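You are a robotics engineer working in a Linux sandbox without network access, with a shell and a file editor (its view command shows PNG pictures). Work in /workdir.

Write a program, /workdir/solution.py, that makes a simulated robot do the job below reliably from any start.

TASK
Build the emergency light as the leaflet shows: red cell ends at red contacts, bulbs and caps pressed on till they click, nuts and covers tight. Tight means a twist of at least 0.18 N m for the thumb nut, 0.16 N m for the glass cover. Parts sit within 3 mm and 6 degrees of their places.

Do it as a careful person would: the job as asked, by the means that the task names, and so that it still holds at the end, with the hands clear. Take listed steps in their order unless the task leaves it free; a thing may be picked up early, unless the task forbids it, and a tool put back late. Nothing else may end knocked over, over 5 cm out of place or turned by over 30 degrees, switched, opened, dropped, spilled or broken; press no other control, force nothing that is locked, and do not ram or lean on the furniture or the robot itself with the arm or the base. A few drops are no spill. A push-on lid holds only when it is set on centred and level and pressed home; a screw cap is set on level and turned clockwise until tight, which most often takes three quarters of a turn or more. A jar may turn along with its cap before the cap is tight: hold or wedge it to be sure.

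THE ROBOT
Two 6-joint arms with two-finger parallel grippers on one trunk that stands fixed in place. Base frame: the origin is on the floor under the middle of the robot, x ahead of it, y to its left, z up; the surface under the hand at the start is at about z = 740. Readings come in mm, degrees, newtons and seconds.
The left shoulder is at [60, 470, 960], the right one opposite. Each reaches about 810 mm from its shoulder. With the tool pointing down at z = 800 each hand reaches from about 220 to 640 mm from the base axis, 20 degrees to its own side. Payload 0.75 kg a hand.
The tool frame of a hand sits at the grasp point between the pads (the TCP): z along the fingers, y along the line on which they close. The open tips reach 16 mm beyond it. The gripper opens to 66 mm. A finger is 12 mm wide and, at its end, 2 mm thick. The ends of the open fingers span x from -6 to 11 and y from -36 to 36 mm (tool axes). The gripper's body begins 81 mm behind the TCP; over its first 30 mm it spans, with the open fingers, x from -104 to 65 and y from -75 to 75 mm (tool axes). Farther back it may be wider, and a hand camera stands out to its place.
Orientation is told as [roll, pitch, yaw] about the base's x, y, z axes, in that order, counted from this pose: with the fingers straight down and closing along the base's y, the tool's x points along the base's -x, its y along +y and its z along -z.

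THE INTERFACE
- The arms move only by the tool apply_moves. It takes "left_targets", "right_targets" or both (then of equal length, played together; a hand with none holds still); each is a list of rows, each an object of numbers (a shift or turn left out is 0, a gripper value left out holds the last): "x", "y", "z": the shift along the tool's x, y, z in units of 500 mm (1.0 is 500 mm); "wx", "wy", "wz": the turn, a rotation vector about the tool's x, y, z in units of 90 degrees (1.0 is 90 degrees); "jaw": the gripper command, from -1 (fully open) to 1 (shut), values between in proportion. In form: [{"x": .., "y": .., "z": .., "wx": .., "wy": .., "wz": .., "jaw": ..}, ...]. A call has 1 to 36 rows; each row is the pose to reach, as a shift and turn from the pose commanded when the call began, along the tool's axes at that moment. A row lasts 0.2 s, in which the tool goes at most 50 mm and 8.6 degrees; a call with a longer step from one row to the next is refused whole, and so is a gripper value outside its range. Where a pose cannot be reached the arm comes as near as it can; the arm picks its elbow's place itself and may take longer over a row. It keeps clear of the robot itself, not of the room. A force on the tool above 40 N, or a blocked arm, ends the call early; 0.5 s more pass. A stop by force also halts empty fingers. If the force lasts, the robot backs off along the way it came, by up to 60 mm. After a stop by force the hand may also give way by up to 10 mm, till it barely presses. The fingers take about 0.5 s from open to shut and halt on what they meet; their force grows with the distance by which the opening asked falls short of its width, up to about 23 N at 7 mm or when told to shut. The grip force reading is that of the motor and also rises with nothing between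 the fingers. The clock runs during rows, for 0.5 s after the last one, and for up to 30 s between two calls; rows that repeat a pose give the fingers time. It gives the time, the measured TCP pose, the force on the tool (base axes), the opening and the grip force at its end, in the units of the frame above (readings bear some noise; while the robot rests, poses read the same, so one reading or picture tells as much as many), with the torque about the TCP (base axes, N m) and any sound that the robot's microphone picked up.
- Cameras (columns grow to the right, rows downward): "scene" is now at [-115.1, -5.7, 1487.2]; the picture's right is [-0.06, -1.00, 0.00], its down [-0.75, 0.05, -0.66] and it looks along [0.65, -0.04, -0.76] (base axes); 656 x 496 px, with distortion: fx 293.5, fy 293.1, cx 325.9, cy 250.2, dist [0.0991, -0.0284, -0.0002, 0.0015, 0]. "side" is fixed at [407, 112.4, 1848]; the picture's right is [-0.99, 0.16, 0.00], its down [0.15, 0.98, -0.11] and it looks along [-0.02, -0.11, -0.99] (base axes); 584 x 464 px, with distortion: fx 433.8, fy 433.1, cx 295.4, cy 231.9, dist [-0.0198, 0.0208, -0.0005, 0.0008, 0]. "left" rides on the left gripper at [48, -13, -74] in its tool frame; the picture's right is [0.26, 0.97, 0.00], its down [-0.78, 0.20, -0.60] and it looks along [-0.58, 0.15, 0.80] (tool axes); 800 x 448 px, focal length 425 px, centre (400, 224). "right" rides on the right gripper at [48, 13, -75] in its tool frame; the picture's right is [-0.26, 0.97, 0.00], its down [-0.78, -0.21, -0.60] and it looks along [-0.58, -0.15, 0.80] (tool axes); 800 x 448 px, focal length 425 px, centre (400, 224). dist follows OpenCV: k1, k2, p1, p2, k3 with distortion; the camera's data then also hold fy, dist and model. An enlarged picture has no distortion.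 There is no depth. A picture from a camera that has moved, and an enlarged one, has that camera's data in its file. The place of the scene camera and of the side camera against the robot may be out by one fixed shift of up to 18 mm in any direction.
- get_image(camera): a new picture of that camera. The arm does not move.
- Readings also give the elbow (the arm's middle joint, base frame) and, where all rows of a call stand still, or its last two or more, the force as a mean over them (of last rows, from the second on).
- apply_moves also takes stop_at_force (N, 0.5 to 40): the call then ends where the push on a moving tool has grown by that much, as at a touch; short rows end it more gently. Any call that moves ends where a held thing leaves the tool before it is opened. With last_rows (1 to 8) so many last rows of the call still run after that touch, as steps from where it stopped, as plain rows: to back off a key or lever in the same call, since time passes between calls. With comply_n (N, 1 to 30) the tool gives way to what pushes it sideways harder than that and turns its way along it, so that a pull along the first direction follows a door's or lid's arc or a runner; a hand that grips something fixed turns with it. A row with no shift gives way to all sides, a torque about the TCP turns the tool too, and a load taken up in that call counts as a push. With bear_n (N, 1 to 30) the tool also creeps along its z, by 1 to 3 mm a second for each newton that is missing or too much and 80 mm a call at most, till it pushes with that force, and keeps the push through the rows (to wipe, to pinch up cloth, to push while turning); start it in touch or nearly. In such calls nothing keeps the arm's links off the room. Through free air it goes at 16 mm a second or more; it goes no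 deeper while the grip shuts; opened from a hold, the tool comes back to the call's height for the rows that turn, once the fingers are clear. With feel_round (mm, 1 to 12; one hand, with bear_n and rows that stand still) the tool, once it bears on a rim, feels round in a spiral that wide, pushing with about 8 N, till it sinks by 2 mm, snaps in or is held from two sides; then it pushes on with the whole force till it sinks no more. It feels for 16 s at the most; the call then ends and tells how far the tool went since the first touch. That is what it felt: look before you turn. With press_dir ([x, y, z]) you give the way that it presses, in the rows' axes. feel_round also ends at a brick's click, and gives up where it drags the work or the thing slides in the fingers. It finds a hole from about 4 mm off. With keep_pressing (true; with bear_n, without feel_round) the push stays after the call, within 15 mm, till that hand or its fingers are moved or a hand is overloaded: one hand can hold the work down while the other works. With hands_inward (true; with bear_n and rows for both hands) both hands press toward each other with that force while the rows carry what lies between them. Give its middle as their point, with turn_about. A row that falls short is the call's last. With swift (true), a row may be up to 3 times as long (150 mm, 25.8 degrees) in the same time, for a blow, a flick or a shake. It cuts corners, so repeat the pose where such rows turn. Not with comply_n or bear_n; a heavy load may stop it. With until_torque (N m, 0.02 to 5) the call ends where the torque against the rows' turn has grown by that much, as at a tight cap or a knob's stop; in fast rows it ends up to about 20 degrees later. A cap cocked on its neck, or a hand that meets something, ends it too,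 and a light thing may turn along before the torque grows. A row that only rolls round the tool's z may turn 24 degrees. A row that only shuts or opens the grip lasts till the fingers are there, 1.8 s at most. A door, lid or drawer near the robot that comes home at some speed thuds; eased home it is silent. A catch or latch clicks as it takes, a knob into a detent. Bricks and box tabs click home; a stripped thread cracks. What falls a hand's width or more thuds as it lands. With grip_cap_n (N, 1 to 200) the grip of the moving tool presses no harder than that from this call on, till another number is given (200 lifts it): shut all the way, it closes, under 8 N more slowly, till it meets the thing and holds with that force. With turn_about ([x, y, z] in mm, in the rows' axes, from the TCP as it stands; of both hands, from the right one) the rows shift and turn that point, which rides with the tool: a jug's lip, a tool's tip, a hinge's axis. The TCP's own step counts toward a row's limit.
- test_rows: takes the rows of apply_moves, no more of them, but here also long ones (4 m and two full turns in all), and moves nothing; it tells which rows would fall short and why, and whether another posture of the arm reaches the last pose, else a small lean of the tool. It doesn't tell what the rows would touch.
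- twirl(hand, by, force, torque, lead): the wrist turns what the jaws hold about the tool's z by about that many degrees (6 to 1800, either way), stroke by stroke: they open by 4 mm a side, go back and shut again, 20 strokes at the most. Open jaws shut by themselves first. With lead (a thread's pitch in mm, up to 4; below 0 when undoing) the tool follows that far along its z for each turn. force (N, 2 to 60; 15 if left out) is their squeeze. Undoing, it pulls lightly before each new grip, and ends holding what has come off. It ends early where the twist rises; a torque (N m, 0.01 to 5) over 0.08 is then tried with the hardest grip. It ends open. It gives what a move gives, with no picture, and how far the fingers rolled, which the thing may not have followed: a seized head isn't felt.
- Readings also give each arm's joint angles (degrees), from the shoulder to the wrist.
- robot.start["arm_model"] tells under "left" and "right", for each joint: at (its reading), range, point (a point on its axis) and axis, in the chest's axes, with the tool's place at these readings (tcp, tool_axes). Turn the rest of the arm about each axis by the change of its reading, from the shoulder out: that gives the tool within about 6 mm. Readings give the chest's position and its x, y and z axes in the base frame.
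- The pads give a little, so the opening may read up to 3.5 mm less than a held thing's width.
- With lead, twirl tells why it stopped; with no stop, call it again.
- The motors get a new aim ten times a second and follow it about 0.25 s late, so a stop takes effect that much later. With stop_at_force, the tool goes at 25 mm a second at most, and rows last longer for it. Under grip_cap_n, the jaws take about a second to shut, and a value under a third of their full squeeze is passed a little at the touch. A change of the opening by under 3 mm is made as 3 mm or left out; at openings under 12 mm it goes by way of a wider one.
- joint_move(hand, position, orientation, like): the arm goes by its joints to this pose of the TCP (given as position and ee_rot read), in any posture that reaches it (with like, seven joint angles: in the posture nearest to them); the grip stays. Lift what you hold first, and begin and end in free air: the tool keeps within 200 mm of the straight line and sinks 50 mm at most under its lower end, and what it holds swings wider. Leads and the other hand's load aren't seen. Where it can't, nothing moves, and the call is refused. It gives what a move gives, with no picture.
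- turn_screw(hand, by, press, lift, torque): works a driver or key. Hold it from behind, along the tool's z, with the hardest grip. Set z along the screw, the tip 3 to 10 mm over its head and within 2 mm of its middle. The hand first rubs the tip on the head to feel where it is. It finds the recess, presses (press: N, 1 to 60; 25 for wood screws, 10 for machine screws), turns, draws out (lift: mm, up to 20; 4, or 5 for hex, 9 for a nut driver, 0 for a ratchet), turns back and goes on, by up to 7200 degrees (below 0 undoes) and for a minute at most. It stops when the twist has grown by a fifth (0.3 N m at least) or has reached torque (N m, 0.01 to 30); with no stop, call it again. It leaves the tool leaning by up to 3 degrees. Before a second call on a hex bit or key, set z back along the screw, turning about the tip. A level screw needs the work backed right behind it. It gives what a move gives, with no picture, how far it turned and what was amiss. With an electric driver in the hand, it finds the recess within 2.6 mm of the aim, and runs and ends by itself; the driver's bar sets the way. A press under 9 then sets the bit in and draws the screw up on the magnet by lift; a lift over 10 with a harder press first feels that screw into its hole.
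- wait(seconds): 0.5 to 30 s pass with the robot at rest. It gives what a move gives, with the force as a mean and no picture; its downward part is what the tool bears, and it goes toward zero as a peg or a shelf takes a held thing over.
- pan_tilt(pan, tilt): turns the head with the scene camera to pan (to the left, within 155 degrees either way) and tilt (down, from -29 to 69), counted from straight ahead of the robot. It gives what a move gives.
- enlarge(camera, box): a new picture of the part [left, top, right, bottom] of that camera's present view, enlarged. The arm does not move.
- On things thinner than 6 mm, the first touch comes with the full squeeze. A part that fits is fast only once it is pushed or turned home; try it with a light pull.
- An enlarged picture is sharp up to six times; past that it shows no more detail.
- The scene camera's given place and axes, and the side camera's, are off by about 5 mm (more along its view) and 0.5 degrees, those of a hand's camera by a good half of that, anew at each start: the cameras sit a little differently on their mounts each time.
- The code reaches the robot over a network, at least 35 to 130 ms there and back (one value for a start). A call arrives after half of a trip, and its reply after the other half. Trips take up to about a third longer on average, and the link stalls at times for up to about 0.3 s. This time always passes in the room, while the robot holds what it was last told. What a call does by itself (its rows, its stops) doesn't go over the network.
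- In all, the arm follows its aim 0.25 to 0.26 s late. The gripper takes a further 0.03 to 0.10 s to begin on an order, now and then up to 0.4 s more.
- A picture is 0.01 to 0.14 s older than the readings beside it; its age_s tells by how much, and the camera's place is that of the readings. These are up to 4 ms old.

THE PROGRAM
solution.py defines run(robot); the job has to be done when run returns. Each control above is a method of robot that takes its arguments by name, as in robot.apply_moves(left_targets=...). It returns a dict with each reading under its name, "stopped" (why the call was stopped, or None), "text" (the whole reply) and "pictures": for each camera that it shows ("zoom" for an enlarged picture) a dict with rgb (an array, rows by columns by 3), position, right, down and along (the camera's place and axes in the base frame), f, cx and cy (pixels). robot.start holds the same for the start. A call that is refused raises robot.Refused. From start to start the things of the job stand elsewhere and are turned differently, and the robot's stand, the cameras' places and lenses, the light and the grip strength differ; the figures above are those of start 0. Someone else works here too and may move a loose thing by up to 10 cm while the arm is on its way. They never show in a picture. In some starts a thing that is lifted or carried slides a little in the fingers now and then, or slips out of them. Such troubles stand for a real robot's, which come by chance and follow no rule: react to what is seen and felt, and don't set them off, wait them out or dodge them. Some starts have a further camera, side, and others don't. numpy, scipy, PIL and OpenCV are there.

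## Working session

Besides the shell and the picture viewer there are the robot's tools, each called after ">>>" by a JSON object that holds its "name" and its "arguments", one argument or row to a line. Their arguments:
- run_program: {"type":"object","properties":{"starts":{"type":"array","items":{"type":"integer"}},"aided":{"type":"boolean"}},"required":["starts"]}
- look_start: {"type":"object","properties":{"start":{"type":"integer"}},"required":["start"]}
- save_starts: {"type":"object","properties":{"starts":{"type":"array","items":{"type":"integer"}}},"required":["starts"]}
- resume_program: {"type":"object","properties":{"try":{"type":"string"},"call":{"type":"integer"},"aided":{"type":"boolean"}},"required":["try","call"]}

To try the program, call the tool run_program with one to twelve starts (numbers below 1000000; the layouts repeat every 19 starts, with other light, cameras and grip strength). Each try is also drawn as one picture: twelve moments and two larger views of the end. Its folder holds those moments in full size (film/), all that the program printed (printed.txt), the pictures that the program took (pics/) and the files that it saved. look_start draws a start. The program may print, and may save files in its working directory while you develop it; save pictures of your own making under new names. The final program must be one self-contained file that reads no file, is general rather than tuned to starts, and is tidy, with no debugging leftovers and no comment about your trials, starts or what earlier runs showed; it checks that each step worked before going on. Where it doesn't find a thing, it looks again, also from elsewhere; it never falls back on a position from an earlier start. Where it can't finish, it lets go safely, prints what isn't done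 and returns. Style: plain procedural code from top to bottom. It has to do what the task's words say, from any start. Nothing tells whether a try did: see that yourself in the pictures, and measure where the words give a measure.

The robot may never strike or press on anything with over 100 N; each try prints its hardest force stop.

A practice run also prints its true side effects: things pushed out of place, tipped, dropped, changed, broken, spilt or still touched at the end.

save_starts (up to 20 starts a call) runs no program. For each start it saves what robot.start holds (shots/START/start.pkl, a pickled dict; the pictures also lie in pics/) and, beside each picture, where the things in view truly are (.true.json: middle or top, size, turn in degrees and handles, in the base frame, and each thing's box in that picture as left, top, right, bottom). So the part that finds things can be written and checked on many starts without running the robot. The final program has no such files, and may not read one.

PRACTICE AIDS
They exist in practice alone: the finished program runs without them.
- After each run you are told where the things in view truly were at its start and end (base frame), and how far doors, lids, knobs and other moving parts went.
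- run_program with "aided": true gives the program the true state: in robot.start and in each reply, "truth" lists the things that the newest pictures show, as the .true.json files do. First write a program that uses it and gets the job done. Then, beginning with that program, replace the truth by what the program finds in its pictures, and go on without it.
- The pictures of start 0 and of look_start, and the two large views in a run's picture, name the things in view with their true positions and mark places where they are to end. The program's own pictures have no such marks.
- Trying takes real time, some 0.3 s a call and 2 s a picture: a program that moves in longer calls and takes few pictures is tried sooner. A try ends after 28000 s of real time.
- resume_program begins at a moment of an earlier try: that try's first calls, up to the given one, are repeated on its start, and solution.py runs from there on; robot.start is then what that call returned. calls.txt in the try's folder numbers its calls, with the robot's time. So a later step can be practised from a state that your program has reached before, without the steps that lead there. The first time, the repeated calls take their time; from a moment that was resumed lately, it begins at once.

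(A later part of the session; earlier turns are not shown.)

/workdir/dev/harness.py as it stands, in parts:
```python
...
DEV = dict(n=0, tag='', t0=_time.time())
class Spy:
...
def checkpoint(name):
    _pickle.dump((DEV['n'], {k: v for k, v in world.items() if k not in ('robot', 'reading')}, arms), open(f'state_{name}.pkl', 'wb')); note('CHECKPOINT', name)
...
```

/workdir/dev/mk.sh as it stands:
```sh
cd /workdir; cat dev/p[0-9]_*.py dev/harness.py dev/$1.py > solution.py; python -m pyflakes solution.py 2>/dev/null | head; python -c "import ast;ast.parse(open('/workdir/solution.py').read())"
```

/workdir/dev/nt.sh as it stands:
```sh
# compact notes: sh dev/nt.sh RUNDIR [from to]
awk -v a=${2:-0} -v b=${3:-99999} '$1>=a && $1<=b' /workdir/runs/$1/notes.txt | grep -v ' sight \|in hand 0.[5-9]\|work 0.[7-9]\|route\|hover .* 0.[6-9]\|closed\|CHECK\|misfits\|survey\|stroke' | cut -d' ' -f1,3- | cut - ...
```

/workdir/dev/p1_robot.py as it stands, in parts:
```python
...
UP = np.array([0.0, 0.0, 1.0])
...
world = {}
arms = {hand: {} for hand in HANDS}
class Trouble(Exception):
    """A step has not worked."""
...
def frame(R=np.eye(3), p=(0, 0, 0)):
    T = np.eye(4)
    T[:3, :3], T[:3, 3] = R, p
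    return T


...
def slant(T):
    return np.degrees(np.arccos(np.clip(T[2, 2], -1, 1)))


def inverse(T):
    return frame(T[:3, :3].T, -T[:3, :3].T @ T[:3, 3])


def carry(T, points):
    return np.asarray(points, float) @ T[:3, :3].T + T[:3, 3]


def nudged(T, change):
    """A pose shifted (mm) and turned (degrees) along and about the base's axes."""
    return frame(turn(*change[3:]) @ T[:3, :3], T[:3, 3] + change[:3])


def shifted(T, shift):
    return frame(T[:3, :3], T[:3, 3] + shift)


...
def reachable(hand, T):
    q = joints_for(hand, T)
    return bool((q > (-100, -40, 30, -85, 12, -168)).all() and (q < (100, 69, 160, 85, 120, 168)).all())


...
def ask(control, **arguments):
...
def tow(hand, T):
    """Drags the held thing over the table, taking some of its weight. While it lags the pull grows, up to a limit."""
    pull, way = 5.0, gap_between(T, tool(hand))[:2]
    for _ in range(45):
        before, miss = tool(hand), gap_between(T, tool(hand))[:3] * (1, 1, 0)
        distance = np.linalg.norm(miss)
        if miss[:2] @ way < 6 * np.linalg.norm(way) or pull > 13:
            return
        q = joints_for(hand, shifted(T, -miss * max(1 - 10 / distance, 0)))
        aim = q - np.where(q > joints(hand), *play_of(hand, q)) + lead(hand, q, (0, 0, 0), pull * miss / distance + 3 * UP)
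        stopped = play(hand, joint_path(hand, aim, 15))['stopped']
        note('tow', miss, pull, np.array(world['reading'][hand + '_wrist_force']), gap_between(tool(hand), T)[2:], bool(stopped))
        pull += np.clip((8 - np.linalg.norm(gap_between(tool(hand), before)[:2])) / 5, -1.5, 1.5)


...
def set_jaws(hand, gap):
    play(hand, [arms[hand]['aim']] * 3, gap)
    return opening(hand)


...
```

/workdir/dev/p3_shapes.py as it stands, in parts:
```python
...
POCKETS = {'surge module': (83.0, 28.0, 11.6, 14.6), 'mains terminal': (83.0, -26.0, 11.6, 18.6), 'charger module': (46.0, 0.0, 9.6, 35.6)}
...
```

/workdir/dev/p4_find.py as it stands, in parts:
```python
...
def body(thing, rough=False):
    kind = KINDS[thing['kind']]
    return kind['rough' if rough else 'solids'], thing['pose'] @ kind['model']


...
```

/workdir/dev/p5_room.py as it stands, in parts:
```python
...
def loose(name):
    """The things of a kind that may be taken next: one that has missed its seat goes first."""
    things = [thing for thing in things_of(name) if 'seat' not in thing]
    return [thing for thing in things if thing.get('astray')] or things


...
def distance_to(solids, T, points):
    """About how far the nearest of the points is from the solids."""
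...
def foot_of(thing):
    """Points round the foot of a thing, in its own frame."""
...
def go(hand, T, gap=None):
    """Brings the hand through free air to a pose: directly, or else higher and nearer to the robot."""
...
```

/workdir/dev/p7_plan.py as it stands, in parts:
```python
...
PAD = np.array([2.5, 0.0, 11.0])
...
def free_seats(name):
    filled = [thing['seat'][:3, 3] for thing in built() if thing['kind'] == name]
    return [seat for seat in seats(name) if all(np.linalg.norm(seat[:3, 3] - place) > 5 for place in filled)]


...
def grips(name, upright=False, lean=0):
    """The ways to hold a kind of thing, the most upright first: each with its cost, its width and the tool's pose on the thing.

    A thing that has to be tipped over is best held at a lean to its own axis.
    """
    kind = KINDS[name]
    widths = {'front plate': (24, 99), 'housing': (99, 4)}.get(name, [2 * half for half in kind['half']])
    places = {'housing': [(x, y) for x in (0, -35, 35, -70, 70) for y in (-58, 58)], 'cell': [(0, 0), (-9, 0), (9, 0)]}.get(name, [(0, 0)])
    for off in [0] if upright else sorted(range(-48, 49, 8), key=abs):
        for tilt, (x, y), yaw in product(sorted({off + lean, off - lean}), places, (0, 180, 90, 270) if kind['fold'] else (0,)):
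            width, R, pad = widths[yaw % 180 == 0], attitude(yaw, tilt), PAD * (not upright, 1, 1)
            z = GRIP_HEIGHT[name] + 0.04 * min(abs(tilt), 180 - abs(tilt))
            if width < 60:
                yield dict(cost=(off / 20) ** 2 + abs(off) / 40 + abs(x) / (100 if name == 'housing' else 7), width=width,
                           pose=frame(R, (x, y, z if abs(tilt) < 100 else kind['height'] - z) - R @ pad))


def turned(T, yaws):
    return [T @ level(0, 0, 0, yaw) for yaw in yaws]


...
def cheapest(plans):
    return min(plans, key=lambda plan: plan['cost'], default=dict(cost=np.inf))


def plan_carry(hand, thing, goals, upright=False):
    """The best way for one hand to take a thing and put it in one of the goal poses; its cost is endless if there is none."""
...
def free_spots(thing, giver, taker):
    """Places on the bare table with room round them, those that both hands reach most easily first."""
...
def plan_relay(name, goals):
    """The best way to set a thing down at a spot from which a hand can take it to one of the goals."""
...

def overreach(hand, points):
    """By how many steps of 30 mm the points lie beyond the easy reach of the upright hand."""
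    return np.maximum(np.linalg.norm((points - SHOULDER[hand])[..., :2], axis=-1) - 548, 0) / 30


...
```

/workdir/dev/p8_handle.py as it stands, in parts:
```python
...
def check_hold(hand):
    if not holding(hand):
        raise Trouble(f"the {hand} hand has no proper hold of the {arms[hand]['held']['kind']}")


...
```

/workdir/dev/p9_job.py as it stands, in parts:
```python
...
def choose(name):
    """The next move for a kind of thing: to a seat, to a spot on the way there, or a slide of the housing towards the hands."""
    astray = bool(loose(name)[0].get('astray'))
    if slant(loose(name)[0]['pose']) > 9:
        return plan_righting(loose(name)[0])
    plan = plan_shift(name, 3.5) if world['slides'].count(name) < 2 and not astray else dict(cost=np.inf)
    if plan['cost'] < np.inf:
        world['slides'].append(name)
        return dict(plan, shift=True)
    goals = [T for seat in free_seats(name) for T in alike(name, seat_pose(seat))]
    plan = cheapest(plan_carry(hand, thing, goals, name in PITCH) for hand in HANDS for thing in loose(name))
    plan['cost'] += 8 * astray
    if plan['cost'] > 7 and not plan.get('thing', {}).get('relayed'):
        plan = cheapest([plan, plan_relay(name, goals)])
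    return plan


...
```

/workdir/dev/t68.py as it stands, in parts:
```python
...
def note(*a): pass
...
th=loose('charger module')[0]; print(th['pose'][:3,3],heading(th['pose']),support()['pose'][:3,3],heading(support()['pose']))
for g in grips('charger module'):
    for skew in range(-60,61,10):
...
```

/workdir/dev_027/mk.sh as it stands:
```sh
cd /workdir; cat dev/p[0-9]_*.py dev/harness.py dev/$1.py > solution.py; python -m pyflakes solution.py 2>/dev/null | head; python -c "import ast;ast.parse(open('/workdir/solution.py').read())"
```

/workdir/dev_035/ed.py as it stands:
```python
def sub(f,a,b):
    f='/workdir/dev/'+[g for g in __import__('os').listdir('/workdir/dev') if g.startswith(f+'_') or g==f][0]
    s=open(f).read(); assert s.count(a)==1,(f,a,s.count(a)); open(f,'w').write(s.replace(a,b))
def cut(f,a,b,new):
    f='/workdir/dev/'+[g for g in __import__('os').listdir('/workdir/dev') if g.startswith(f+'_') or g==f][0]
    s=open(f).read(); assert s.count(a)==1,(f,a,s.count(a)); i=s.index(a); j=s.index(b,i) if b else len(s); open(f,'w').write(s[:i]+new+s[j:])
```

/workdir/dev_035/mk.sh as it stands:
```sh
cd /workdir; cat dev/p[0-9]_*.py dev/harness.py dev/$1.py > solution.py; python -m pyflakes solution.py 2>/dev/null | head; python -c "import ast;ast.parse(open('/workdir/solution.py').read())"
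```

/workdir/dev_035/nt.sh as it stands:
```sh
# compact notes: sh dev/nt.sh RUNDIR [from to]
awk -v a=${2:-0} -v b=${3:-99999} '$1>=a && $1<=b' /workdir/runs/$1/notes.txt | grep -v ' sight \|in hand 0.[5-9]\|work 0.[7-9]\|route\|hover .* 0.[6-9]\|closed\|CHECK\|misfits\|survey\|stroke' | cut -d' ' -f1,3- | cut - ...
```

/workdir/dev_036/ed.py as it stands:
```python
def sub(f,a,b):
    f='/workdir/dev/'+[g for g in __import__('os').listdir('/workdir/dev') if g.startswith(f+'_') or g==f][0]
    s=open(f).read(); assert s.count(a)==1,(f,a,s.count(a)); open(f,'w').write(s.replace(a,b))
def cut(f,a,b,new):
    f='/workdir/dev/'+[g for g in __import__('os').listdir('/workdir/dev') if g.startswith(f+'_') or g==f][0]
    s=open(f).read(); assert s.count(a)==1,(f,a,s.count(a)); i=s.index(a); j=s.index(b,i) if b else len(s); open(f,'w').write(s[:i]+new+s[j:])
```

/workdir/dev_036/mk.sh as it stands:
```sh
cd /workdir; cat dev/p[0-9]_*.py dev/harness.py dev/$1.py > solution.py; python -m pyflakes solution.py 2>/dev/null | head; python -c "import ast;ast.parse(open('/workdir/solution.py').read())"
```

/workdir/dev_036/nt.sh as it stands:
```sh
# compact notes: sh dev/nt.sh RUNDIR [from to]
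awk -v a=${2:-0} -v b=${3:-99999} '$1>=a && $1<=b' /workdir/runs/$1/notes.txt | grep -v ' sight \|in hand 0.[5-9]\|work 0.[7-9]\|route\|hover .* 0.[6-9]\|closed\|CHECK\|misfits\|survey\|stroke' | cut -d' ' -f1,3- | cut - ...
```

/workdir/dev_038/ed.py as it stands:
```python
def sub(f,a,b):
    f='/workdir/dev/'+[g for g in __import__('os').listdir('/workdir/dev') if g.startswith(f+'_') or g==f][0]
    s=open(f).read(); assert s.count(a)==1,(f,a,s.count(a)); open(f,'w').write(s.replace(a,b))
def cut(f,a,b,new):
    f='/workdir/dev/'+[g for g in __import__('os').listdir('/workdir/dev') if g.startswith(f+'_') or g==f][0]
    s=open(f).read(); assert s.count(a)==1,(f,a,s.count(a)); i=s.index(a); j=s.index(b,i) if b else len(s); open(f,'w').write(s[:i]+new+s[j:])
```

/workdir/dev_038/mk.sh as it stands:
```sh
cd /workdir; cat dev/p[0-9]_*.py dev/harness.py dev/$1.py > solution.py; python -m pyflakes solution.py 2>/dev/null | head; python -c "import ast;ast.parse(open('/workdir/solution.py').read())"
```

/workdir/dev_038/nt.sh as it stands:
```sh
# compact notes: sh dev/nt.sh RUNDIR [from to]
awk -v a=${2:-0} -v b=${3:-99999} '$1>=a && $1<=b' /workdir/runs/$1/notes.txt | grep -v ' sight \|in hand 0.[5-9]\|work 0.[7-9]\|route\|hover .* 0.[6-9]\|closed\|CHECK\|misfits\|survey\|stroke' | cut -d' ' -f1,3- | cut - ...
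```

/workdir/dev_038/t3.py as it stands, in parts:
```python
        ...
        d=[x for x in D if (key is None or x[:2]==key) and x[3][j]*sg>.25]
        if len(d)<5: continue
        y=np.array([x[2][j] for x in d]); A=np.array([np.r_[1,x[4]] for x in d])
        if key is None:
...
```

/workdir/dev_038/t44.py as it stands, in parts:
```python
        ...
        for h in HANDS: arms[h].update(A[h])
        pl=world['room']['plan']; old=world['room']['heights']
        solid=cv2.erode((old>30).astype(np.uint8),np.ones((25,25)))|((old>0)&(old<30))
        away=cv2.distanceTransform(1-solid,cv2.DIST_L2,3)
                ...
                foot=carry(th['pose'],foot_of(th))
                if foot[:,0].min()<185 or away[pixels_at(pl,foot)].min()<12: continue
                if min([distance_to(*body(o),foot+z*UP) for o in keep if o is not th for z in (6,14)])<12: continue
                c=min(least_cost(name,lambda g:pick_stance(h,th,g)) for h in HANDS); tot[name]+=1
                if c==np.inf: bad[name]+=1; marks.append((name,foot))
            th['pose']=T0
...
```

View /workdir/v.png

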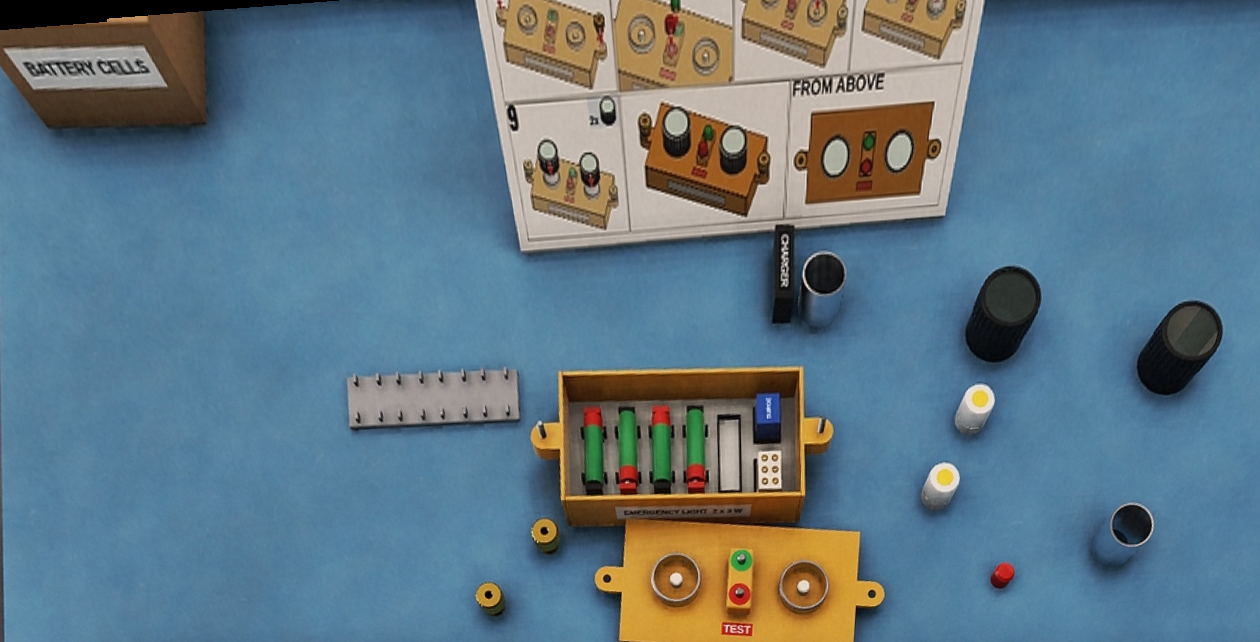

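```bash
cd /workdir && export OMP_NUM_THREADS=1 && python - <<'E'
exec(open('/workdir/dev/ed.py').read())
sub('p7',"""    places = {'housing': [(x, y) for x in (0, -35, 35, -70, 70) for y in (-58, 58)], 'cell': [(0, 0), (-9, 0), (9, 0)]}.get(name, [(0, 0)])
""","""    places = {'housing': [(x, y) for x in (0, -35, 35, -70, 70) for y in (-58, 58)], 'cell': [(0, 0), (-9, 0), (9, 0)],
              'charger module': [(0, 0), (0, -20), (0, 20)]}.get(name, [(0, 0)])
""")
sub('p7',"""abs(x) / (100 if name == 'housing' else 7), width=width,""","""(abs(x) / 100 if name == 'housing' else np.hypot(x, y) / 6), width=width,""")
sub('p7',"""def overreach(hand, points):""","""def plan_clearing(name):
    \"\"\"The best way to move another part aside that stands too close to a thing of this kind for the fingers to get in.\"\"\"
    near = [other for other in world['things'] if 'seat' not in other and other['kind'] != 'front plate' and not other.get('relayed')
            and any(other is not thing and distance_to(*body(other), carry(thing['pose'], foot_of(thing)) + 12 * UP) < 25 for thing in loose(name))]
    return dict(cheapest(plan_carry(hand, other, turned(frame(p=spot), range(0, 360, 15)))
                         for other in near for hand in HANDS for spot in free_spots(other, hand, hand)[:3]), relay=True)


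def overreach(hand, points):""")
sub('p9',"""        plan = cheapest([plan, plan_relay(name, goals)])
    return plan""","""        plan = cheapest([plan, plan_relay(name, goals)])
    return plan if plan['cost'] < np.inf else plan_clearing(name)""")
sub('p9','''"""The next move for a kind of thing: to a seat, to a spot on the way there, or a slide of the housing towards the hands."""''',
'''"""The next move for a kind of thing: to a seat or to a spot on the way there, a slide of the housing, or a move that makes room."""''')
s=open('/workdir/dev/t68.py').read().split("for g in grips")[0]+"""
world['slides']=['charger module']*2
t0=time.time(); p=choose('charger module'); print(time.time()-t0,p['cost'],p.get('relay'),p['thing']['kind'],p['goal'][:3,3],carry(p['grip'],PAD),slant(p['grip']))
t0=time.time(); p=plan_clearing('charger module'); print(time.time()-t0,p['cost'],p.get('relay'),p['thing']['kind'],p['thing']['pose'][:3,3],p['goal'][:3,3],carry(p['grip'],PAD),slant(p['grip']))
"""
open('/workdir/dev/t69.py','w').write(s)
s=open('/workdir/dev/t44.py').read().replace("old=world['room']['heights']","old=np.maximum(world['room']['low'],world['room']['tall']*100)").replace("solid=cv2.erode((old>30).astype(np.uint8),np.ones((25,25)))|((old>0)&(old<30))","solid=cv2.erode((old>30).astype(np.uint8),np.ones((25,25)))|((old>0)&(old<30)).astype(np.uint8)").replace("<12: continue\n                c=","<5: continue\n                c=").replace("if c==np.inf: bad","if c==np.inf and plan_clearing(name)['cost']==np.inf: bad")
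open('/workdir/dev/t44.py','w').write(s)
E
python dev/t69.py; time python dev/t44.py 12 runs/037_start{38,41,45,49,50,51} 2>&1 | tail -3
```

```text
[('0514', 'scene'), ('0515', 'scene'), ('0516', 'scene'), ('0517', 'scene'), ('0518', 'scene'), ('0519', 'scene'), ('0520', 'scene'), ('0521', 'scene'), ('0522', 'scene'), ('0523', 'scene'), ('0524', 'scene'), ('0525', 'scene'), ('0526', 'scene'), ('0527', 'scene'), ('0528', 'scene'), ('0529', 'scene'), ('0530', 'scene')]
[563.69 -80.79 740.  ] 89.79935810740506 [392.61  17.63 739.82] -88.9965026121643
11.676530838012695 9.774854251472586 None charger module [393.44 -28.38 752.35] [ 0.   20.   16.64] 164.0
0.6935198307037354 1.3625434215767624 True reflector [ 551.52 -119.11  740.01] [ 480. -180.  740.] [ 0.    0.   24.64] 164.0
{'cell': (1, 103), 'surge module': (0, 49), 'mains terminal': (0, 37), 'charger module': (1, 46), 'thumb nut': (0, 100), 'green cap': (0, 32), 'red cap': (0, 47), 'bulb': (0, 82), 'reflector': (1, 100), 'glass cover': (0, 109)} 0.00425531914893617
real	4m0.223s
user	3m54.771s
sys	0m1.220s
```

View /workdir/v.png

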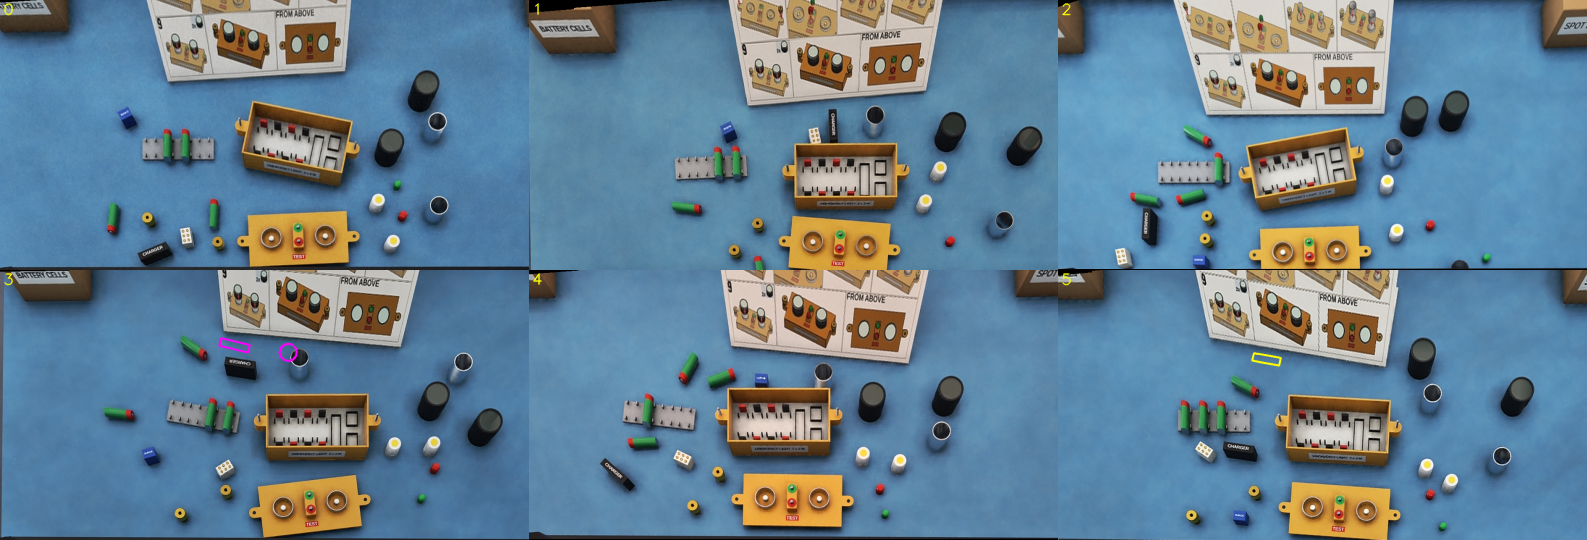

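```bash
cd /workdir && sh dev/mk.sh e23
```

```text
(no output)
```

>>> {"name": "resume_program", "arguments": {
  "try": "042_start49",
  "call": 456
}}

```text
start 49: the program ran to its end; ended at 2113 s after 652 calls; force stops 0; side effects: none; picture: runs/046_start49/film.png
truly, at the start (base frame, mm): emergency light housing middle [464.0, -49.0, 770.0], turned -90.0 degrees; battery cell middle [508.0, 414.0, 749.0], turned -96.0 degrees; battery cell middle [663.0, 239.0, 749.0], turned -125.0 degrees; battery cell middle [503.0, 197.0, 754.0], turned -10.0 degrees; battery cell middle [496.0, 156.0, 754.0], turned -10.0 degrees; charger module middle [610.0, 128.0, 754.0], turned -9.0 degrees; mains terminal middle [375.0, 163.0, 749.0], turned -147.0 degrees; surge module middle [405.0, 338.0, 752.0], turned -163.0 degrees; front plate middle [288.0, -35.0, 765.0], turned -83.0 degrees; spot reflector middle [616.0, -9.0, 757.0], turned -104.0 degrees; spot reflector middle [606.0, -380.0, 757.0], turned -85.0 degrees; thumb nut middle [320.0, 159.0, 752.0], turned 45.0 degrees; spot bulb middle [427.0, -229.0, 753.0], turned -154.0 degrees; glass cover middle [528.0, -319.0, 760.0], turned -11.0 degrees; thumb nut middle [266.0, 264.0, 752.0], turned -52.0 degrees; spot bulb middle [430.0, -319.0, 753.0], turned 68.0 degrees
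truly, at the end (base frame, mm): emergency light housing middle [463.0, -176.0, 770.0], turned -96.0 degrees; front plate middle [463.0, -177.0, 797.0], turned -96.0 degrees; spot reflector middle [456.0, -239.0, 805.0], turned 134.0 degrees; spot reflector middle [470.0, -116.0, 805.0], turned -61.0 degrees; thumb nut middle [449.0, -305.0, 800.0], turned 99.0 degrees; spot bulb middle [470.0, -116.0, 801.0], turned -51.0 degrees; glass cover middle [456.0, -239.0, 808.0], turned 57.0 degrees; thumb nut middle [476.0, -47.0, 800.0], turned 156.0 degrees; spot bulb middle [456.0, -239.0, 801.0], turned 46.0 degrees; glass cover middle [470.0, -116.0, 808.0], turned 9.0 degrees; button cap middle [447.0, -176.0, 812.0], turned -85.0 degrees; pilot cap middle [479.0, -179.0, 812.0], turned -105.0 degrees
Trying again: the thumb nut has turned in the fingers.
```

```bash
cd /workdir; sh dev/nt.sh 046_start49 | cut -c1-125 | grep -v 'in hand\|press\|work' | head -90; cat runs/046_start49/printed.txt
```

```text
468 examined thumb nut [351.0 239.5 760.0] 0.47 [349.2 240.4 765.3] 179.50
468 ===== thumb nut left relay 15.02 136.00 [349.2 240.4] [369.6 174.0] [64.0 41.3 103.7 -63.2 57.2 138.2]
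480 down [1.0 -0.9 0.3 -0.2 -0.2 -0.0]
483 ===== thumb nut left relay 3.63 48.00 [370.6 173.1] [400.0 190.0] [24.5 55.5 72.6 33.0 86.6 -140.1]
497 down [0.5 -0.5 0.9 -0.3 0.5 0.3]
500 ===== thumb nut left  1.15 0.00 [267.3 262.7] [433.5 125.4] [44.0 41.3 76.0 -3.4 62.8 -2.8]
514 in 0 [1.0 1.4 16.4 0.1 -0.1 0.3] [0.1 0.4 6.7 0.0 -0.1 -0.3] [-0.3 -0.2 7.3]
584 twists [0.0 10.7 6.7 11.0 13.7 32.7] 24.40
587 ===== thumb nut left relay 5.62 0.00 [400.5 189.5] [330.0 -30.0] [62.9 59.7 49.3 -3.7 71.1 17.7]
601 down [0.7 -0.6 0.9 -0.2 -0.0 -0.2]
604 ===== thumb nut right  1.13 0.00 [330.7 -30.6] [428.5 -136.2] [42.9 40.1 78.8 -2.3 62.2 -1.5]
623 in 0 [1.5 0.5 16.6 0.2 -0.4 -0.1] [3.2 1.5 10.9 0.7 -0.9 -0.0] [3.8 3.2 13.5]
626 TROUBLE the thumb nut has turned in the fingers
633 down [-0.5 1.8 -0.9 0.2 -0.1 0.1]
642 ===== thumb nut right  1.52 0.00 [331.8 -24.8] [428.0 -135.3] [43.0 39.9 78.8 -2.5 62.2 89.0]
659 in 0 [0.1 -0.2 15.7 -0.1 0.2 -0.0] [-0.2 1.4 6.4 0.1 0.0 0.3] [3.3 2.3 11.1]
716 twists [0.0 30.0] 24.20
719 ===== green cap right shift 7.85 16.00 [429.3 -7.0] [449.3 -147.0] [45.6 35.2 90.6 -19.7 45.0 -121.4]
726 tow [20.4 -139.0 0.0] 5.00 [12.2 33.0 -11.8] [0.4 -0.0 0.2 0.7] False
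727 tow [23.0 -131.5 -0.0] 5.02 [12.9 31.9 -11.8] [0.5 0.0 0.4 0.7] False
728 tow [24.9 -122.7 -0.0] 4.81 [12.5 30.8 -12.1] [0.5 0.1 0.4 0.6] False
729 tow [26.6 -114.6 -0.0] 4.75 [11.6 29.7 -11.8] [1.0 0.2 0.3 0.6] False
730 tow [27.6 -108.3 -0.0] 5.09 [12.2 28.2 -13.4] [0.9 0.1 0.3 0.6] False
731 tow [28.6 -101.2 -0.0] 5.24 [10.5 28.7 -11.3] [1.2 0.2 0.2 0.7] False
732 tow [29.4 -94.5 -0.0] 5.49 [9.6 28.2 -11.4] [1.1 0.1 0.2 0.6] False
733 tow [29.7 -87.4 -0.0] 5.68 [9.1 28.6 -11.1] [1.2 0.2 0.2 0.5] False
734 tow [29.7 -79.8 -0.0] 5.76 [9.3 26.4 -12.3] [1.3 0.4 0.1 0.4] False
735 tow [29.5 -73.2 -0.0] 6.03 [2.2 17.8 -11.0] [1.4 0.4 -0.0 0.5] False
736 tow [29.1 -66.6 -0.0] 6.31 [8.2 27.2 -9.8] [1.4 0.3 0.3 0.6] False
737 tow [28.3 -60.8 -0.0] 6.75 [6.0 26.9 -9.8] [1.4 0.3 0.1 0.5] False
738 tow [27.8 -56.2 -0.0] 7.42 [4.2 25.0 -9.6] [1.8 0.2 0.2 0.4] False
739 tow [25.6 -49.0 -0.0] 7.51 [4.3 26.4 -9.3] [1.8 0.4 0.2 0.6] False
740 tow [24.0 -44.3 -0.0] 8.11 [2.4 21.3 -10.7] [1.8 0.2 0.2 -0.3] False
741 tow [16.9 -30.9 -0.0] 6.69 [4.4 24.9 -9.3] [1.9 0.3 0.2 0.1] False
742 tow [15.7 -27.5 -0.0] 7.57 [4.0 23.0 -9.9] [2.2 0.3 0.2 0.1] False
743 tow [13.3 -20.7 -0.0] 7.73 [5.5 19.9 -11.4] [2.2 -0.0 0.4 -0.4] False
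744 tow [4.5 -6.5 -0.0] 6.23 [6.0 23.8 -9.9] [2.1 0.4 0.1 -0.1] False
745 tow [4.4 -6.3 -0.0] 7.73 [-6.1 16.6 2.7] [2.1 0.7 0.1 0.1] False
746 tow [4.1 -6.1 -0.0] 9.23 [-12.1 12.0 0.0] [2.3 0.6 0.1 0.1] False
747 tow [4.1 -6.1 -0.0] 10.73 [1.5 3.1 1.0] [1.7 0.5 0.1 0.2] True
748 tow [4.1 -5.9 -0.0] 12.23 [-4.2 9.5 -2.7] [2.3 -0.5 0.4 -3.2] False
748 towed [19.2 -27.5 1.9 -0.6 0.4 -3.0]
752 ===== green cap right  2.15 0.00 [310.7 -300.2] [483.4 -178.3] [35.5 42.0 71.8 -2.8 66.8 10.2]
757 ground -0.42 [-13.3 -9.4 27.9]
770 in 0 [0.3 0.2 8.4 -0.1 0.2 -0.1] [0.8 0.5 -0.7 0.1 -0.1 -0.2] [2.5 1.6 9.3]
774 ===== red cap right  2.13 0.00 [382.1 -332.0] [451.8 -174.1] [37.9 37.9 79.4 -2.5 63.8 -2.6]
780 ground -0.11 [-14.5 -6.3 23.6]
795 in 0 [-1.1 -0.1 7.4 -0.2 0.5 0.2] [2.0 2.1 5.1 0.3 -0.3 0.1] [-4.4 -3.0 10.8]
801 in 1 [-0.5 1.3 9.0 0.4 0.0 0.3] [0.9 0.3 1.0 0.2 -0.3 -0.0] [0.9 1.3 5.0]
815 examined bulb [349.7 -241.7 760.0] 0.74 [350.4 -241.1 767.9] 177.47
815 ===== bulb right relay 14.70 136.00 [350.4 -241.1] [306.5 -511.3] [-26.6 36.5 116.7 22.0 70.5 15.4]
829 down [-1.0 -0.1 1.4 0.2 0.2 -0.2]
832 ===== bulb right relay 3.95 56.00 [305.5 -511.4] [300.0 -500.0] [-27.7 40.8 113.2 23.9 79.7 -166.1]
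848 down [0.6 0.7 1.6 0.2 -0.1 -0.1]
851 ===== bulb right  1.51 0.00 [300.6 -499.3] [472.5 -113.6] [41.5 49.4 59.0 -2.4 72.4 0.8]
869 in 0 [-0.8 1.5 10.6 -0.1 0.2 0.1] [0.4 -0.0 -0.8 0.4 -0.3 -0.1] [9.3 9.5 8.6]
874 ===== bulb right  2.35 8.00 [428.8 -321.1] [462.0 -237.7] [30.4 29.4 96.9 -1.0 46.7 -11.0]
892 in 0 [-0.6 -0.2 11.3 0.0 0.2 0.3] [0.6 0.2 0.8 0.0 0.3 -0.2] [-0.7 -1.7 9.6]
897 ===== reflector right  0.10 0.00 [604.6 -382.9] [473.8 -114.1] [41.5 49.2 58.3 -2.5 73.4 1.3]
913 in 0 [-0.2 -0.4 12.0 -0.1 0.1 0.1] [0.7 -0.1 0.2 0.0 -0.0 0.1] [1.8 2.7 7.8]
917 seen reflector 0.84 [0.8 -0.0 0.0 -0.0 -0.0 -0.0]
917 ===== reflector left relay 15.27 48.00 [614.2 -12.1] [250.0 -30.0] [53.9 57.0 66.2 46.8 73.6 -119.5]
935 down [-1.1 -2.5 1.7 -0.3 0.0 -0.1]
938 ===== reflector right  0.14 0.00 [248.9 -32.5] [461.6 -237.6] [31.0 33.2 88.3 -2.7 59.3 5.6]
953 in 0 [-0.8 0.3 13.3 -0.2 -0.8 -0.1] [0.8 1.3 1.8 0.2 -0.4 0.1] [1.1 -0.6 4.6]
957 seen reflector 0.90 [-0.5 0.3 0.2 -0.1 -0.0 -0.0]
966 examined glass cover [366.2 -443.9 760.0] 0.74 [368.1 -442.3 782.3] 179.01
966 ===== glass cover right relay 12.88 136.00 [368.1 -442.3] [280.0 -362.7] [55.0 26.0 137.4 -55.9 55.1 161.1]
978 down [0.4 0.9 0.4 -0.2 -0.2 0.0]
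981 ===== glass cover right relay 2.38 40.00 [280.4 -361.8] [290.0 -500.0] [-9.1 34.2 115.4 1.1 71.1 3.0]
995 down [-0.7 -0.7 1.0 -0.1 0.1 0.0]
998 ===== glass cover right  0.10 0.00 [466.9 -440.8] [473.6 -113.7] [41.5 49.2 60.0 -2.6 71.7 1.4]
1015 in 0 [-1.0 0.0 9.1 -0.2 0.2 0.0] [-0.8 0.1 5.2 0.1 -0.2 -0.0] [-7.4 -6.9 5.2]
1045 twists [0.0 27.0] 55.90
1048 ===== glass cover right  0.47 0.00 [289.3 -500.7] [461.1 -237.8] [30.9 33.5 89.6 -2.5 57.7 4.8]
1063 in 0 [-0.3 -0.1 12.5 -0.1 0.2 -0.1] [-0.6 -0.3 5.5 -0.0 0.2 -0.2] [1.1 -0.1 9.9]
1103 twists [0.0 25.7 27.7] 55.40
1108 END
Trying again: the thumb nut has turned in the fingers.
```

```bash
cd /workdir && python - <<'E'
exec(open('/workdir/dev/ed.py').read())
sub('p1',"miss[:2] @ way < 6 * np.linalg.norm(way)","miss[:2] @ way < 12 * np.linalg.norm(way)")
E
cat > dev/e25.py <<'E'
_install, _run, _complete = install, run, complete
DROPS = []
def install(plan):
    name, hand = plan['thing']['kind'], plan['hand']
    key = (name, len(free_seats(name)))
    rng = np.random.default_rng(int(abs(world['robot'].start['left_position'][0] * 10)) + len(DROPS))
    if key not in DROPS and (name == 'cell' or name in POCKETS and rng.random() < 0.5):
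        DROPS.append(key)
        for _ in range(50):
            T = nudged(shifted(plan['goal'], 52 * UP), np.r_[rng.uniform(-25, 25, 2), 0, 0, 0, rng.uniform(-35, 35)]) @ inverse(arms[hand]['grip'])
            if reachable(hand, T): break
        go(hand, T); note('DROP', name); set_jaws(hand, 45); ask('wait', seconds=1.0); set_jaws(hand, 0); check_hold(hand)
    _install(plan)
def complete(name):
    checkpoint(name.split()[0]); DEV['tag']=name
    if name == 'front plate': raise Trouble('enough')
    _complete(name)
def run(robot):
    _run(Spy(robot)); note('END', _time.time()-DEV['t0'], _time.process_time())
E
sh dev/mk.sh e25
```

```text
(no output)
```

>>> {"name": "run_program", "arguments": {
  "starts": [50,52,53,56]
}}

```text
start 50: the program ran to its end; ended at 1801 s after 736 calls; force stops 0; side effects: none; picture: runs/047_start50/film.png
truly, at the start (base frame, mm): emergency light housing middle [473.0, 102.0, 770.0], turned -90.0 degrees; battery cell middle [437.0, 425.0, 749.0], turned 93.0 degrees; battery cell middle [509.0, 412.0, 754.0], turned -7.0 degrees; battery cell middle [611.0, 320.0, 749.0], turned 152.0 degrees; battery cell middle [590.0, 242.0, 749.0], turned -68.0 degrees; charger module middle [358.0, 481.0, 754.0], turned 139.0 degrees; mains terminal middle [396.0, 329.0, 749.0], turned 155.0 degrees; surge module middle [575.0, 146.0, 752.0], turned 178.0 degrees; front plate middle [300.0, 73.0, 765.0], turned -91.0 degrees; spot reflector middle [579.0, 3.0, 757.0], turned 163.0 degrees; spot reflector middle [447.0, -265.0, 757.0], turned -26.0 degrees; thumb nut middle [360.0, 244.0, 752.0], turned -91.0 degrees; spot bulb middle [403.0, -90.0, 753.0], turned -14.0 degrees; glass cover middle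 [524.0, -109.0, 760.0], turned -135.0 degrees; thumb nut middle [282.0, 302.0, 752.0], turned 50.0 degrees; spot bulb middle [387.0, -174.0, 753.0], turned 47.0 degrees
truly, at the end (base frame, mm): emergency light housing middle [448.0, 154.0, 770.0], turned -98.0 degrees; battery cell middle [460.0, 215.0, 768.0], turned -170.0 degrees; battery cell middle [450.0, 174.0, 761.0], turned -8.0 degrees; battery cell middle [434.0, 225.0, 780.0], turned 146.0 degrees; battery cell middle [590.0, 242.0, 749.0], turned -68.0 degrees; charger module middle [358.0, 481.0, 754.0], turned 139.0 degrees; mains terminal middle [396.0, 329.0, 749.0], turned 155.0 degrees; surge module middle [575.0, 146.0, 752.0], turned 178.0 degrees; front plate middle [300.0, 73.0, 765.0], turned -91.0 degrees; spot reflector middle [579.0, 3.0, 757.0], turned 163.0 degrees; spot reflector middle [447.0, -265.0, 757.0], turned -26.0 degrees; thumb nut middle [360.0, 244.0, 752.0], turned -91.0 degrees; spot bulb middle [403.0, -90.0, 753.0], turned -14.0 degrees; glass cover middle [524.0, -109.0, 760.0], turned -135.0 degrees; thumb nut middle [282.0, 302.0, 752.0], turned 50.0 degrees; spot bulb middle [387.0, -174.0, 753.0], turned 47.0 degrees
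Trying again: the left hand has no proper hold of the cell.
Trying again: a cell is not in sight.
Trying again: a cell is not in sight.
Trying again: a cell is not in sight.
Trying again: a cell is not in sight.
Trying again: a cell is not in sight.
Trying again: the left hand has no proper hold of the cell.
Stopped: a cell is not in sight. Not done: cell, surge module, mains terminal, charger module, front plate, thumb nut, green cap, red cap, bulb, reflector, glass cover.

start 52: the program ran to its end; ended at 1860 s after 708 calls; force stops 0; side effects: none; picture: runs/047_start52/film.png
truly, at the start (base frame, mm): emergency light housing middle [537.0, 112.0, 770.0], turned -93.0 degrees; battery cell middle [669.0, 478.0, 749.0], turned -65.0 degrees; battery cell middle [534.0, 383.0, 754.0], turned 6.0 degrees; battery cell middle [538.0, 342.0, 754.0], turned 6.0 degrees; battery cell middle [416.0, 329.0, 749.0], turned -24.0 degrees; charger module middle [505.0, 526.0, 754.0], turned 145.0 degrees; mains terminal middle [616.0, 332.0, 749.0], turned 49.0 degrees; surge module middle [351.0, 403.0, 752.0], turned -132.0 degrees; front plate middle [340.0, 124.0, 765.0], turned -91.0 degrees; spot reflector middle [361.0, -288.0, 757.0], turned 166.0 degrees; spot reflector middle [449.0, -271.0, 757.0], turned -7.0 degrees; thumb nut middle [426.0, 409.0, 752.0], turned -107.0 degrees; spot bulb middle [507.0, -125.0, 753.0], turned -54.0 degrees; glass cover middle [609.0, -112.0, 760.0], turned -49.0 degrees; thumb nut middle [332.0, 345.0, 752.0], turned -114.0 degrees; spot bulb middle [556.0, -186.0, 753.0], turned -84.0 degrees
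truly, at the end (base frame, mm): emergency light housing middle [483.0, 137.0, 770.0], turned -93.0 degrees; battery cell middle [669.0, 478.0, 749.0], turned -65.0 degrees; battery cell middle [484.0, 157.0, 761.0], turned -3.0 degrees; battery cell middle [490.0, 212.0, 768.0], turned -27.0 degrees; battery cell middle [405.0, 532.0, 749.0], turned 0.0 degrees; charger module middle [505.0, 526.0, 754.0], turned 145.0 degrees; mains terminal middle [616.0, 332.0, 749.0], turned 49.0 degrees; surge module middle [351.0, 403.0, 752.0], turned -132.0 degrees; front plate middle [340.0, 124.0, 765.0], turned -91.0 degrees; spot reflector middle [361.0, -288.0, 757.0], turned 166.0 degrees; spot reflector middle [449.0, -271.0, 757.0], turned -7.0 degrees; thumb nut middle [426.0, 409.0, 752.0], turned -107.0 degrees; spot bulb middle [507.0, -125.0, 753.0], turned -54.0 degrees; glass cover middle [609.0, -112.0, 760.0], turned -49.0 degrees; thumb nut middle [332.0, 345.0, 752.0], turned -114.0 degrees; spot bulb middle [556.0, -186.0, 753.0], turned -84.0 degrees
Trying again: the left hand has no proper hold of the cell.
Trying again: a cell is not in sight.
Trying again: a cell is not in sight.
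Trying again: a cell is not in sight.
Trying again: a cell is not in sight.
Trying again: a cell is not in sight.
Trying again: a cell is not in sight.
Stopped: the left hand has no proper hold of the cell. Not done: cell, surge module, mains terminal, charger module, front plate, thumb nut, green cap, red cap, bulb, reflector, glass cover.

start 53: the program ran to its end; ended at 2085 s after 793 calls; force stops 0; side effects: none; picture: runs/047_start53/film.png
truly, at the start (base frame, mm): emergency light housing middle [510.0, 126.0, 770.0], turned -93.0 degrees; battery cell middle [423.0, 472.0, 749.0], turned 174.0 degrees; battery cell middle [623.0, 454.0, 754.0], turned -2.0 degrees; battery cell middle [622.0, 412.0, 754.0], turned -2.0 degrees; battery cell middle [558.0, 339.0, 749.0], turned -91.0 degrees; charger module middle [591.0, 588.0, 754.0], turned -18.0 degrees; mains terminal middle [393.0, 381.0, 749.0], turned 112.0 degrees; surge module middle [380.0, 566.0, 752.0], turned 165.0 degrees; front plate middle [352.0, 154.0, 765.0], turned -93.0 degrees; spot reflector middle [500.0, -168.0, 757.0], turned 120.0 degrees; spot reflector middle [389.0, -195.0, 757.0], turned 69.0 degrees; thumb nut middle [314.0, 375.0, 752.0], turned -105.0 degrees; spot bulb middle [328.0, -40.0, 753.0], turned -69.0 degrees; glass cover middle [452.0, -85.0, 760.0], turned -102.0 degrees; thumb nut middle [348.0, 445.0, 752.0], turned 120.0 degrees; spot bulb middle [375.0, -114.0, 753.0], turned -53.0 degrees
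truly, at the end (base frame, mm): emergency light housing middle [485.0, 160.0, 770.0], turned -100.0 degrees; battery cell middle [489.0, 221.0, 768.0], turned 154.0 degrees; battery cell middle [623.0, 454.0, 754.0], turned -2.0 degrees; battery cell middle [622.0, 412.0, 754.0], turned -2.0 degrees; battery cell middle [558.0, 339.0, 749.0], turned -91.0 degrees; charger module middle [591.0, 588.0, 754.0], turned -18.0 degrees; mains terminal middle [393.0, 381.0, 749.0], turned 112.0 degrees; surge module middle [380.0, 566.0, 752.0], turned 165.0 degrees; front plate middle [352.0, 154.0, 765.0], turned -93.0 degrees; spot reflector middle [500.0, -168.0, 757.0], turned 120.0 degrees; spot reflector middle [389.0, -195.0, 757.0], turned 69.0 degrees; thumb nut middle [314.0, 375.0, 752.0], turned -105.0 degrees; spot bulb middle [328.0, -40.0, 753.0], turned -69.0 degrees; glass cover middle [452.0, -85.0, 760.0], turned -102.0 degrees; thumb nut middle [348.0, 445.0, 752.0], turned 120.0 degrees; spot bulb middle [375.0, -114.0, 753.0], turned -53.0 degrees
Trying again: the left hand has no proper hold of the cell.
Trying again: a cell is not in sight.
Trying again: a cell is not in sight.
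Trying again: a cell is not in sight.
Trying again: a cell is not in sight.
Trying again: a cell is not in sight.
Trying again: a cell is not in sight.
Stopped: a cell is not in sight. Not done: cell, surge module, mains terminal, charger module, front plate, thumb nut, green cap, red cap, bulb, reflector, glass cover.

start 56: the program ran to its end; ended at 2006 s after 749 calls; force stops 0; side effects: none; picture: runs/047_start56/film.png
truly, at the start (base frame, mm): emergency light housing middle [416.0, 54.0, 770.0], turned -90.0 degrees; battery cell middle [545.0, 459.0, 749.0], turned 68.0 degrees; battery cell middle [362.0, 373.0, 754.0], turned 7.0 degrees; battery cell middle [367.0, 331.0, 754.0], turned 7.0 degrees; battery cell middle [500.0, 269.0, 749.0], turned -3.0 degrees; charger module middle [418.0, 572.0, 754.0], turned -123.0 degrees; mains terminal middle [255.0, 505.0, 749.0], turned -12.0 degrees; surge module middle [572.0, 292.0, 752.0], turned -92.0 degrees; front plate middle [244.0, 114.0, 765.0], turned -87.0 degrees; spot reflector middle [531.0, 128.0, 757.0], turned -38.0 degrees; spot reflector middle [444.0, -235.0, 757.0], turned 27.0 degrees; thumb nut middle [296.0, 298.0, 752.0], turned -19.0 degrees; spot bulb middle [340.0, -135.0, 753.0], turned -73.0 degrees; glass cover middle [477.0, -155.0, 760.0], turned 109.0 degrees; thumb nut middle [220.0, 381.0, 752.0], turned -62.0 degrees; spot bulb middle [396.0, -159.0, 753.0], turned 90.0 degrees
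truly, at the end (base frame, mm): emergency light housing middle [395.0, 84.0, 770.0], turned -98.0 degrees; battery cell middle [545.0, 459.0, 749.0], turned 68.0 degrees; battery cell middle [362.0, 373.0, 754.0], turned 7.0 degrees; battery cell middle [367.0, 331.0, 754.0], turned 7.0 degrees; battery cell middle [399.0, 110.0, 761.0], turned -81.0 degrees; charger module middle [418.0, 572.0, 754.0], turned -123.0 degrees; mains terminal middle [255.0, 505.0, 749.0], turned -12.0 degrees; surge module middle [572.0, 292.0, 752.0], turned -92.0 degrees; front plate middle [244.0, 114.0, 765.0], turned -87.0 degrees; spot reflector middle [531.0, 128.0, 757.0], turned -38.0 degrees; spot reflector middle [444.0, -235.0, 757.0], turned 27.0 degrees; thumb nut middle [296.0, 298.0, 752.0], turned -19.0 degrees; spot bulb middle [340.0, -135.0, 753.0], turned -73.0 degrees; glass cover middle [477.0, -155.0, 760.0], turned 109.0 degrees; thumb nut middle [220.0, 381.0, 752.0], turned -62.0 degrees; spot bulb middle [396.0, -159.0, 753.0], turned 90.0 degrees
Trying again: the left hand has no proper hold of the cell.
Trying again: a cell is not in sight.
Trying again: a cell is not in sight.
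Trying again: a cell is not in sight.
Trying again: a cell is not in sight.
Trying again: a cell is not in sight.
Trying again: a cell is not in sight.
Stopped: a cell is not in sight. Not done: cell, surge module, mains terminal, charger module, front plate, thumb nut, green cap, red cap, bulb, reflector, glass cover.
```

```bash
cd /workdir && for s in 50 52 53 56; do echo == $s; grep -A8 -m2 'DROP' runs/047_start$s/notes.txt | grep -v 'survey\|route' | cut -c1-120 | head -14; done; grep -c examined runs/047_start5*/notes.txt
```

```text
== 50
75 t171 DROP cell
78 t175 TROUBLE the left hand has no proper hold of the cell
93 t207 examined cell [490.0 217.1 770.0] 0.16 [456.6 212.9 763.5] 9.41
101 t230 examined cell [574.3 227.6 770.0] 0.17 [589.6 236.1 751.9] 57.19
105 t247 search [460.0 190.0 740.0] 18
109 t259 search [280.0 0.0 740.0] 18
113 t269 search [280.0 190.0 740.0] 18
--
636 t1553 DROP cell
639 t1558 TROUBLE the left hand has no proper hold of the cell
654 t1589 examined cell [467.0 214.2 770.0] 0.17 [429.5 227.0 769.7] 14.92
658 t1607 search [460.0 190.0 740.0] 17
662 t1619 search [280.0 0.0 740.0] 17
666 t1629 search [280.0 190.0 740.0] 17
== 52
74 t169 DROP cell
77 t174 TROUBLE the left hand has no proper hold of the cell
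92 t210 examined cell [473.5 152.1 770.0] 0.22 [481.8 156.2 757.2] 11.15
96 t226 search [460.0 190.0 740.0] 18
100 t238 search [280.0 190.0 740.0] 18
104 t248 search [280.0 0.0 740.0] 18
108 t261 search [460.0 0.0 740.0] 18
--
701 t1847 DROP cell
704 t1852 TROUBLE the left hand has no proper hold of the cell
708 t1860 END 989.93 208.53
== 53
79 t168 DROP cell
82 t172 TROUBLE the left hand has no proper hold of the cell
100 t210 examined cell [508.9 214.0 770.0] 0.21 [501.9 220.1 757.2] 9.55
108 t235 examined cell [541.5 331.0 770.0] 0.24 [561.4 342.9 738.4] 0.00
112 t250 search [460.0 190.0 740.0] 18
116 t262 search [460.0 0.0 740.0] 18
120 t271 search [280.0 190.0 740.0] 18
== 56
77 t166 DROP cell
80 t170 TROUBLE the left hand has no proper hold of the cell
98 t203 examined cell [392.0 102.2 770.0] 0.14 [397.7 97.7 752.0] 0.00
102 t218 search [280.0 190.0 740.0] 18
106 t228 search [280.0 0.0 740.0] 18
110 t240 search [460.0 190.0 740.0] 18
114 t254 search [460.0 0.0 740.0] 18
runs/047_start50/notes.txt:13
runs/047_start52/notes.txt:7
runs/047_start53/notes.txt:14
runs/047_start56/notes.txt:7
```

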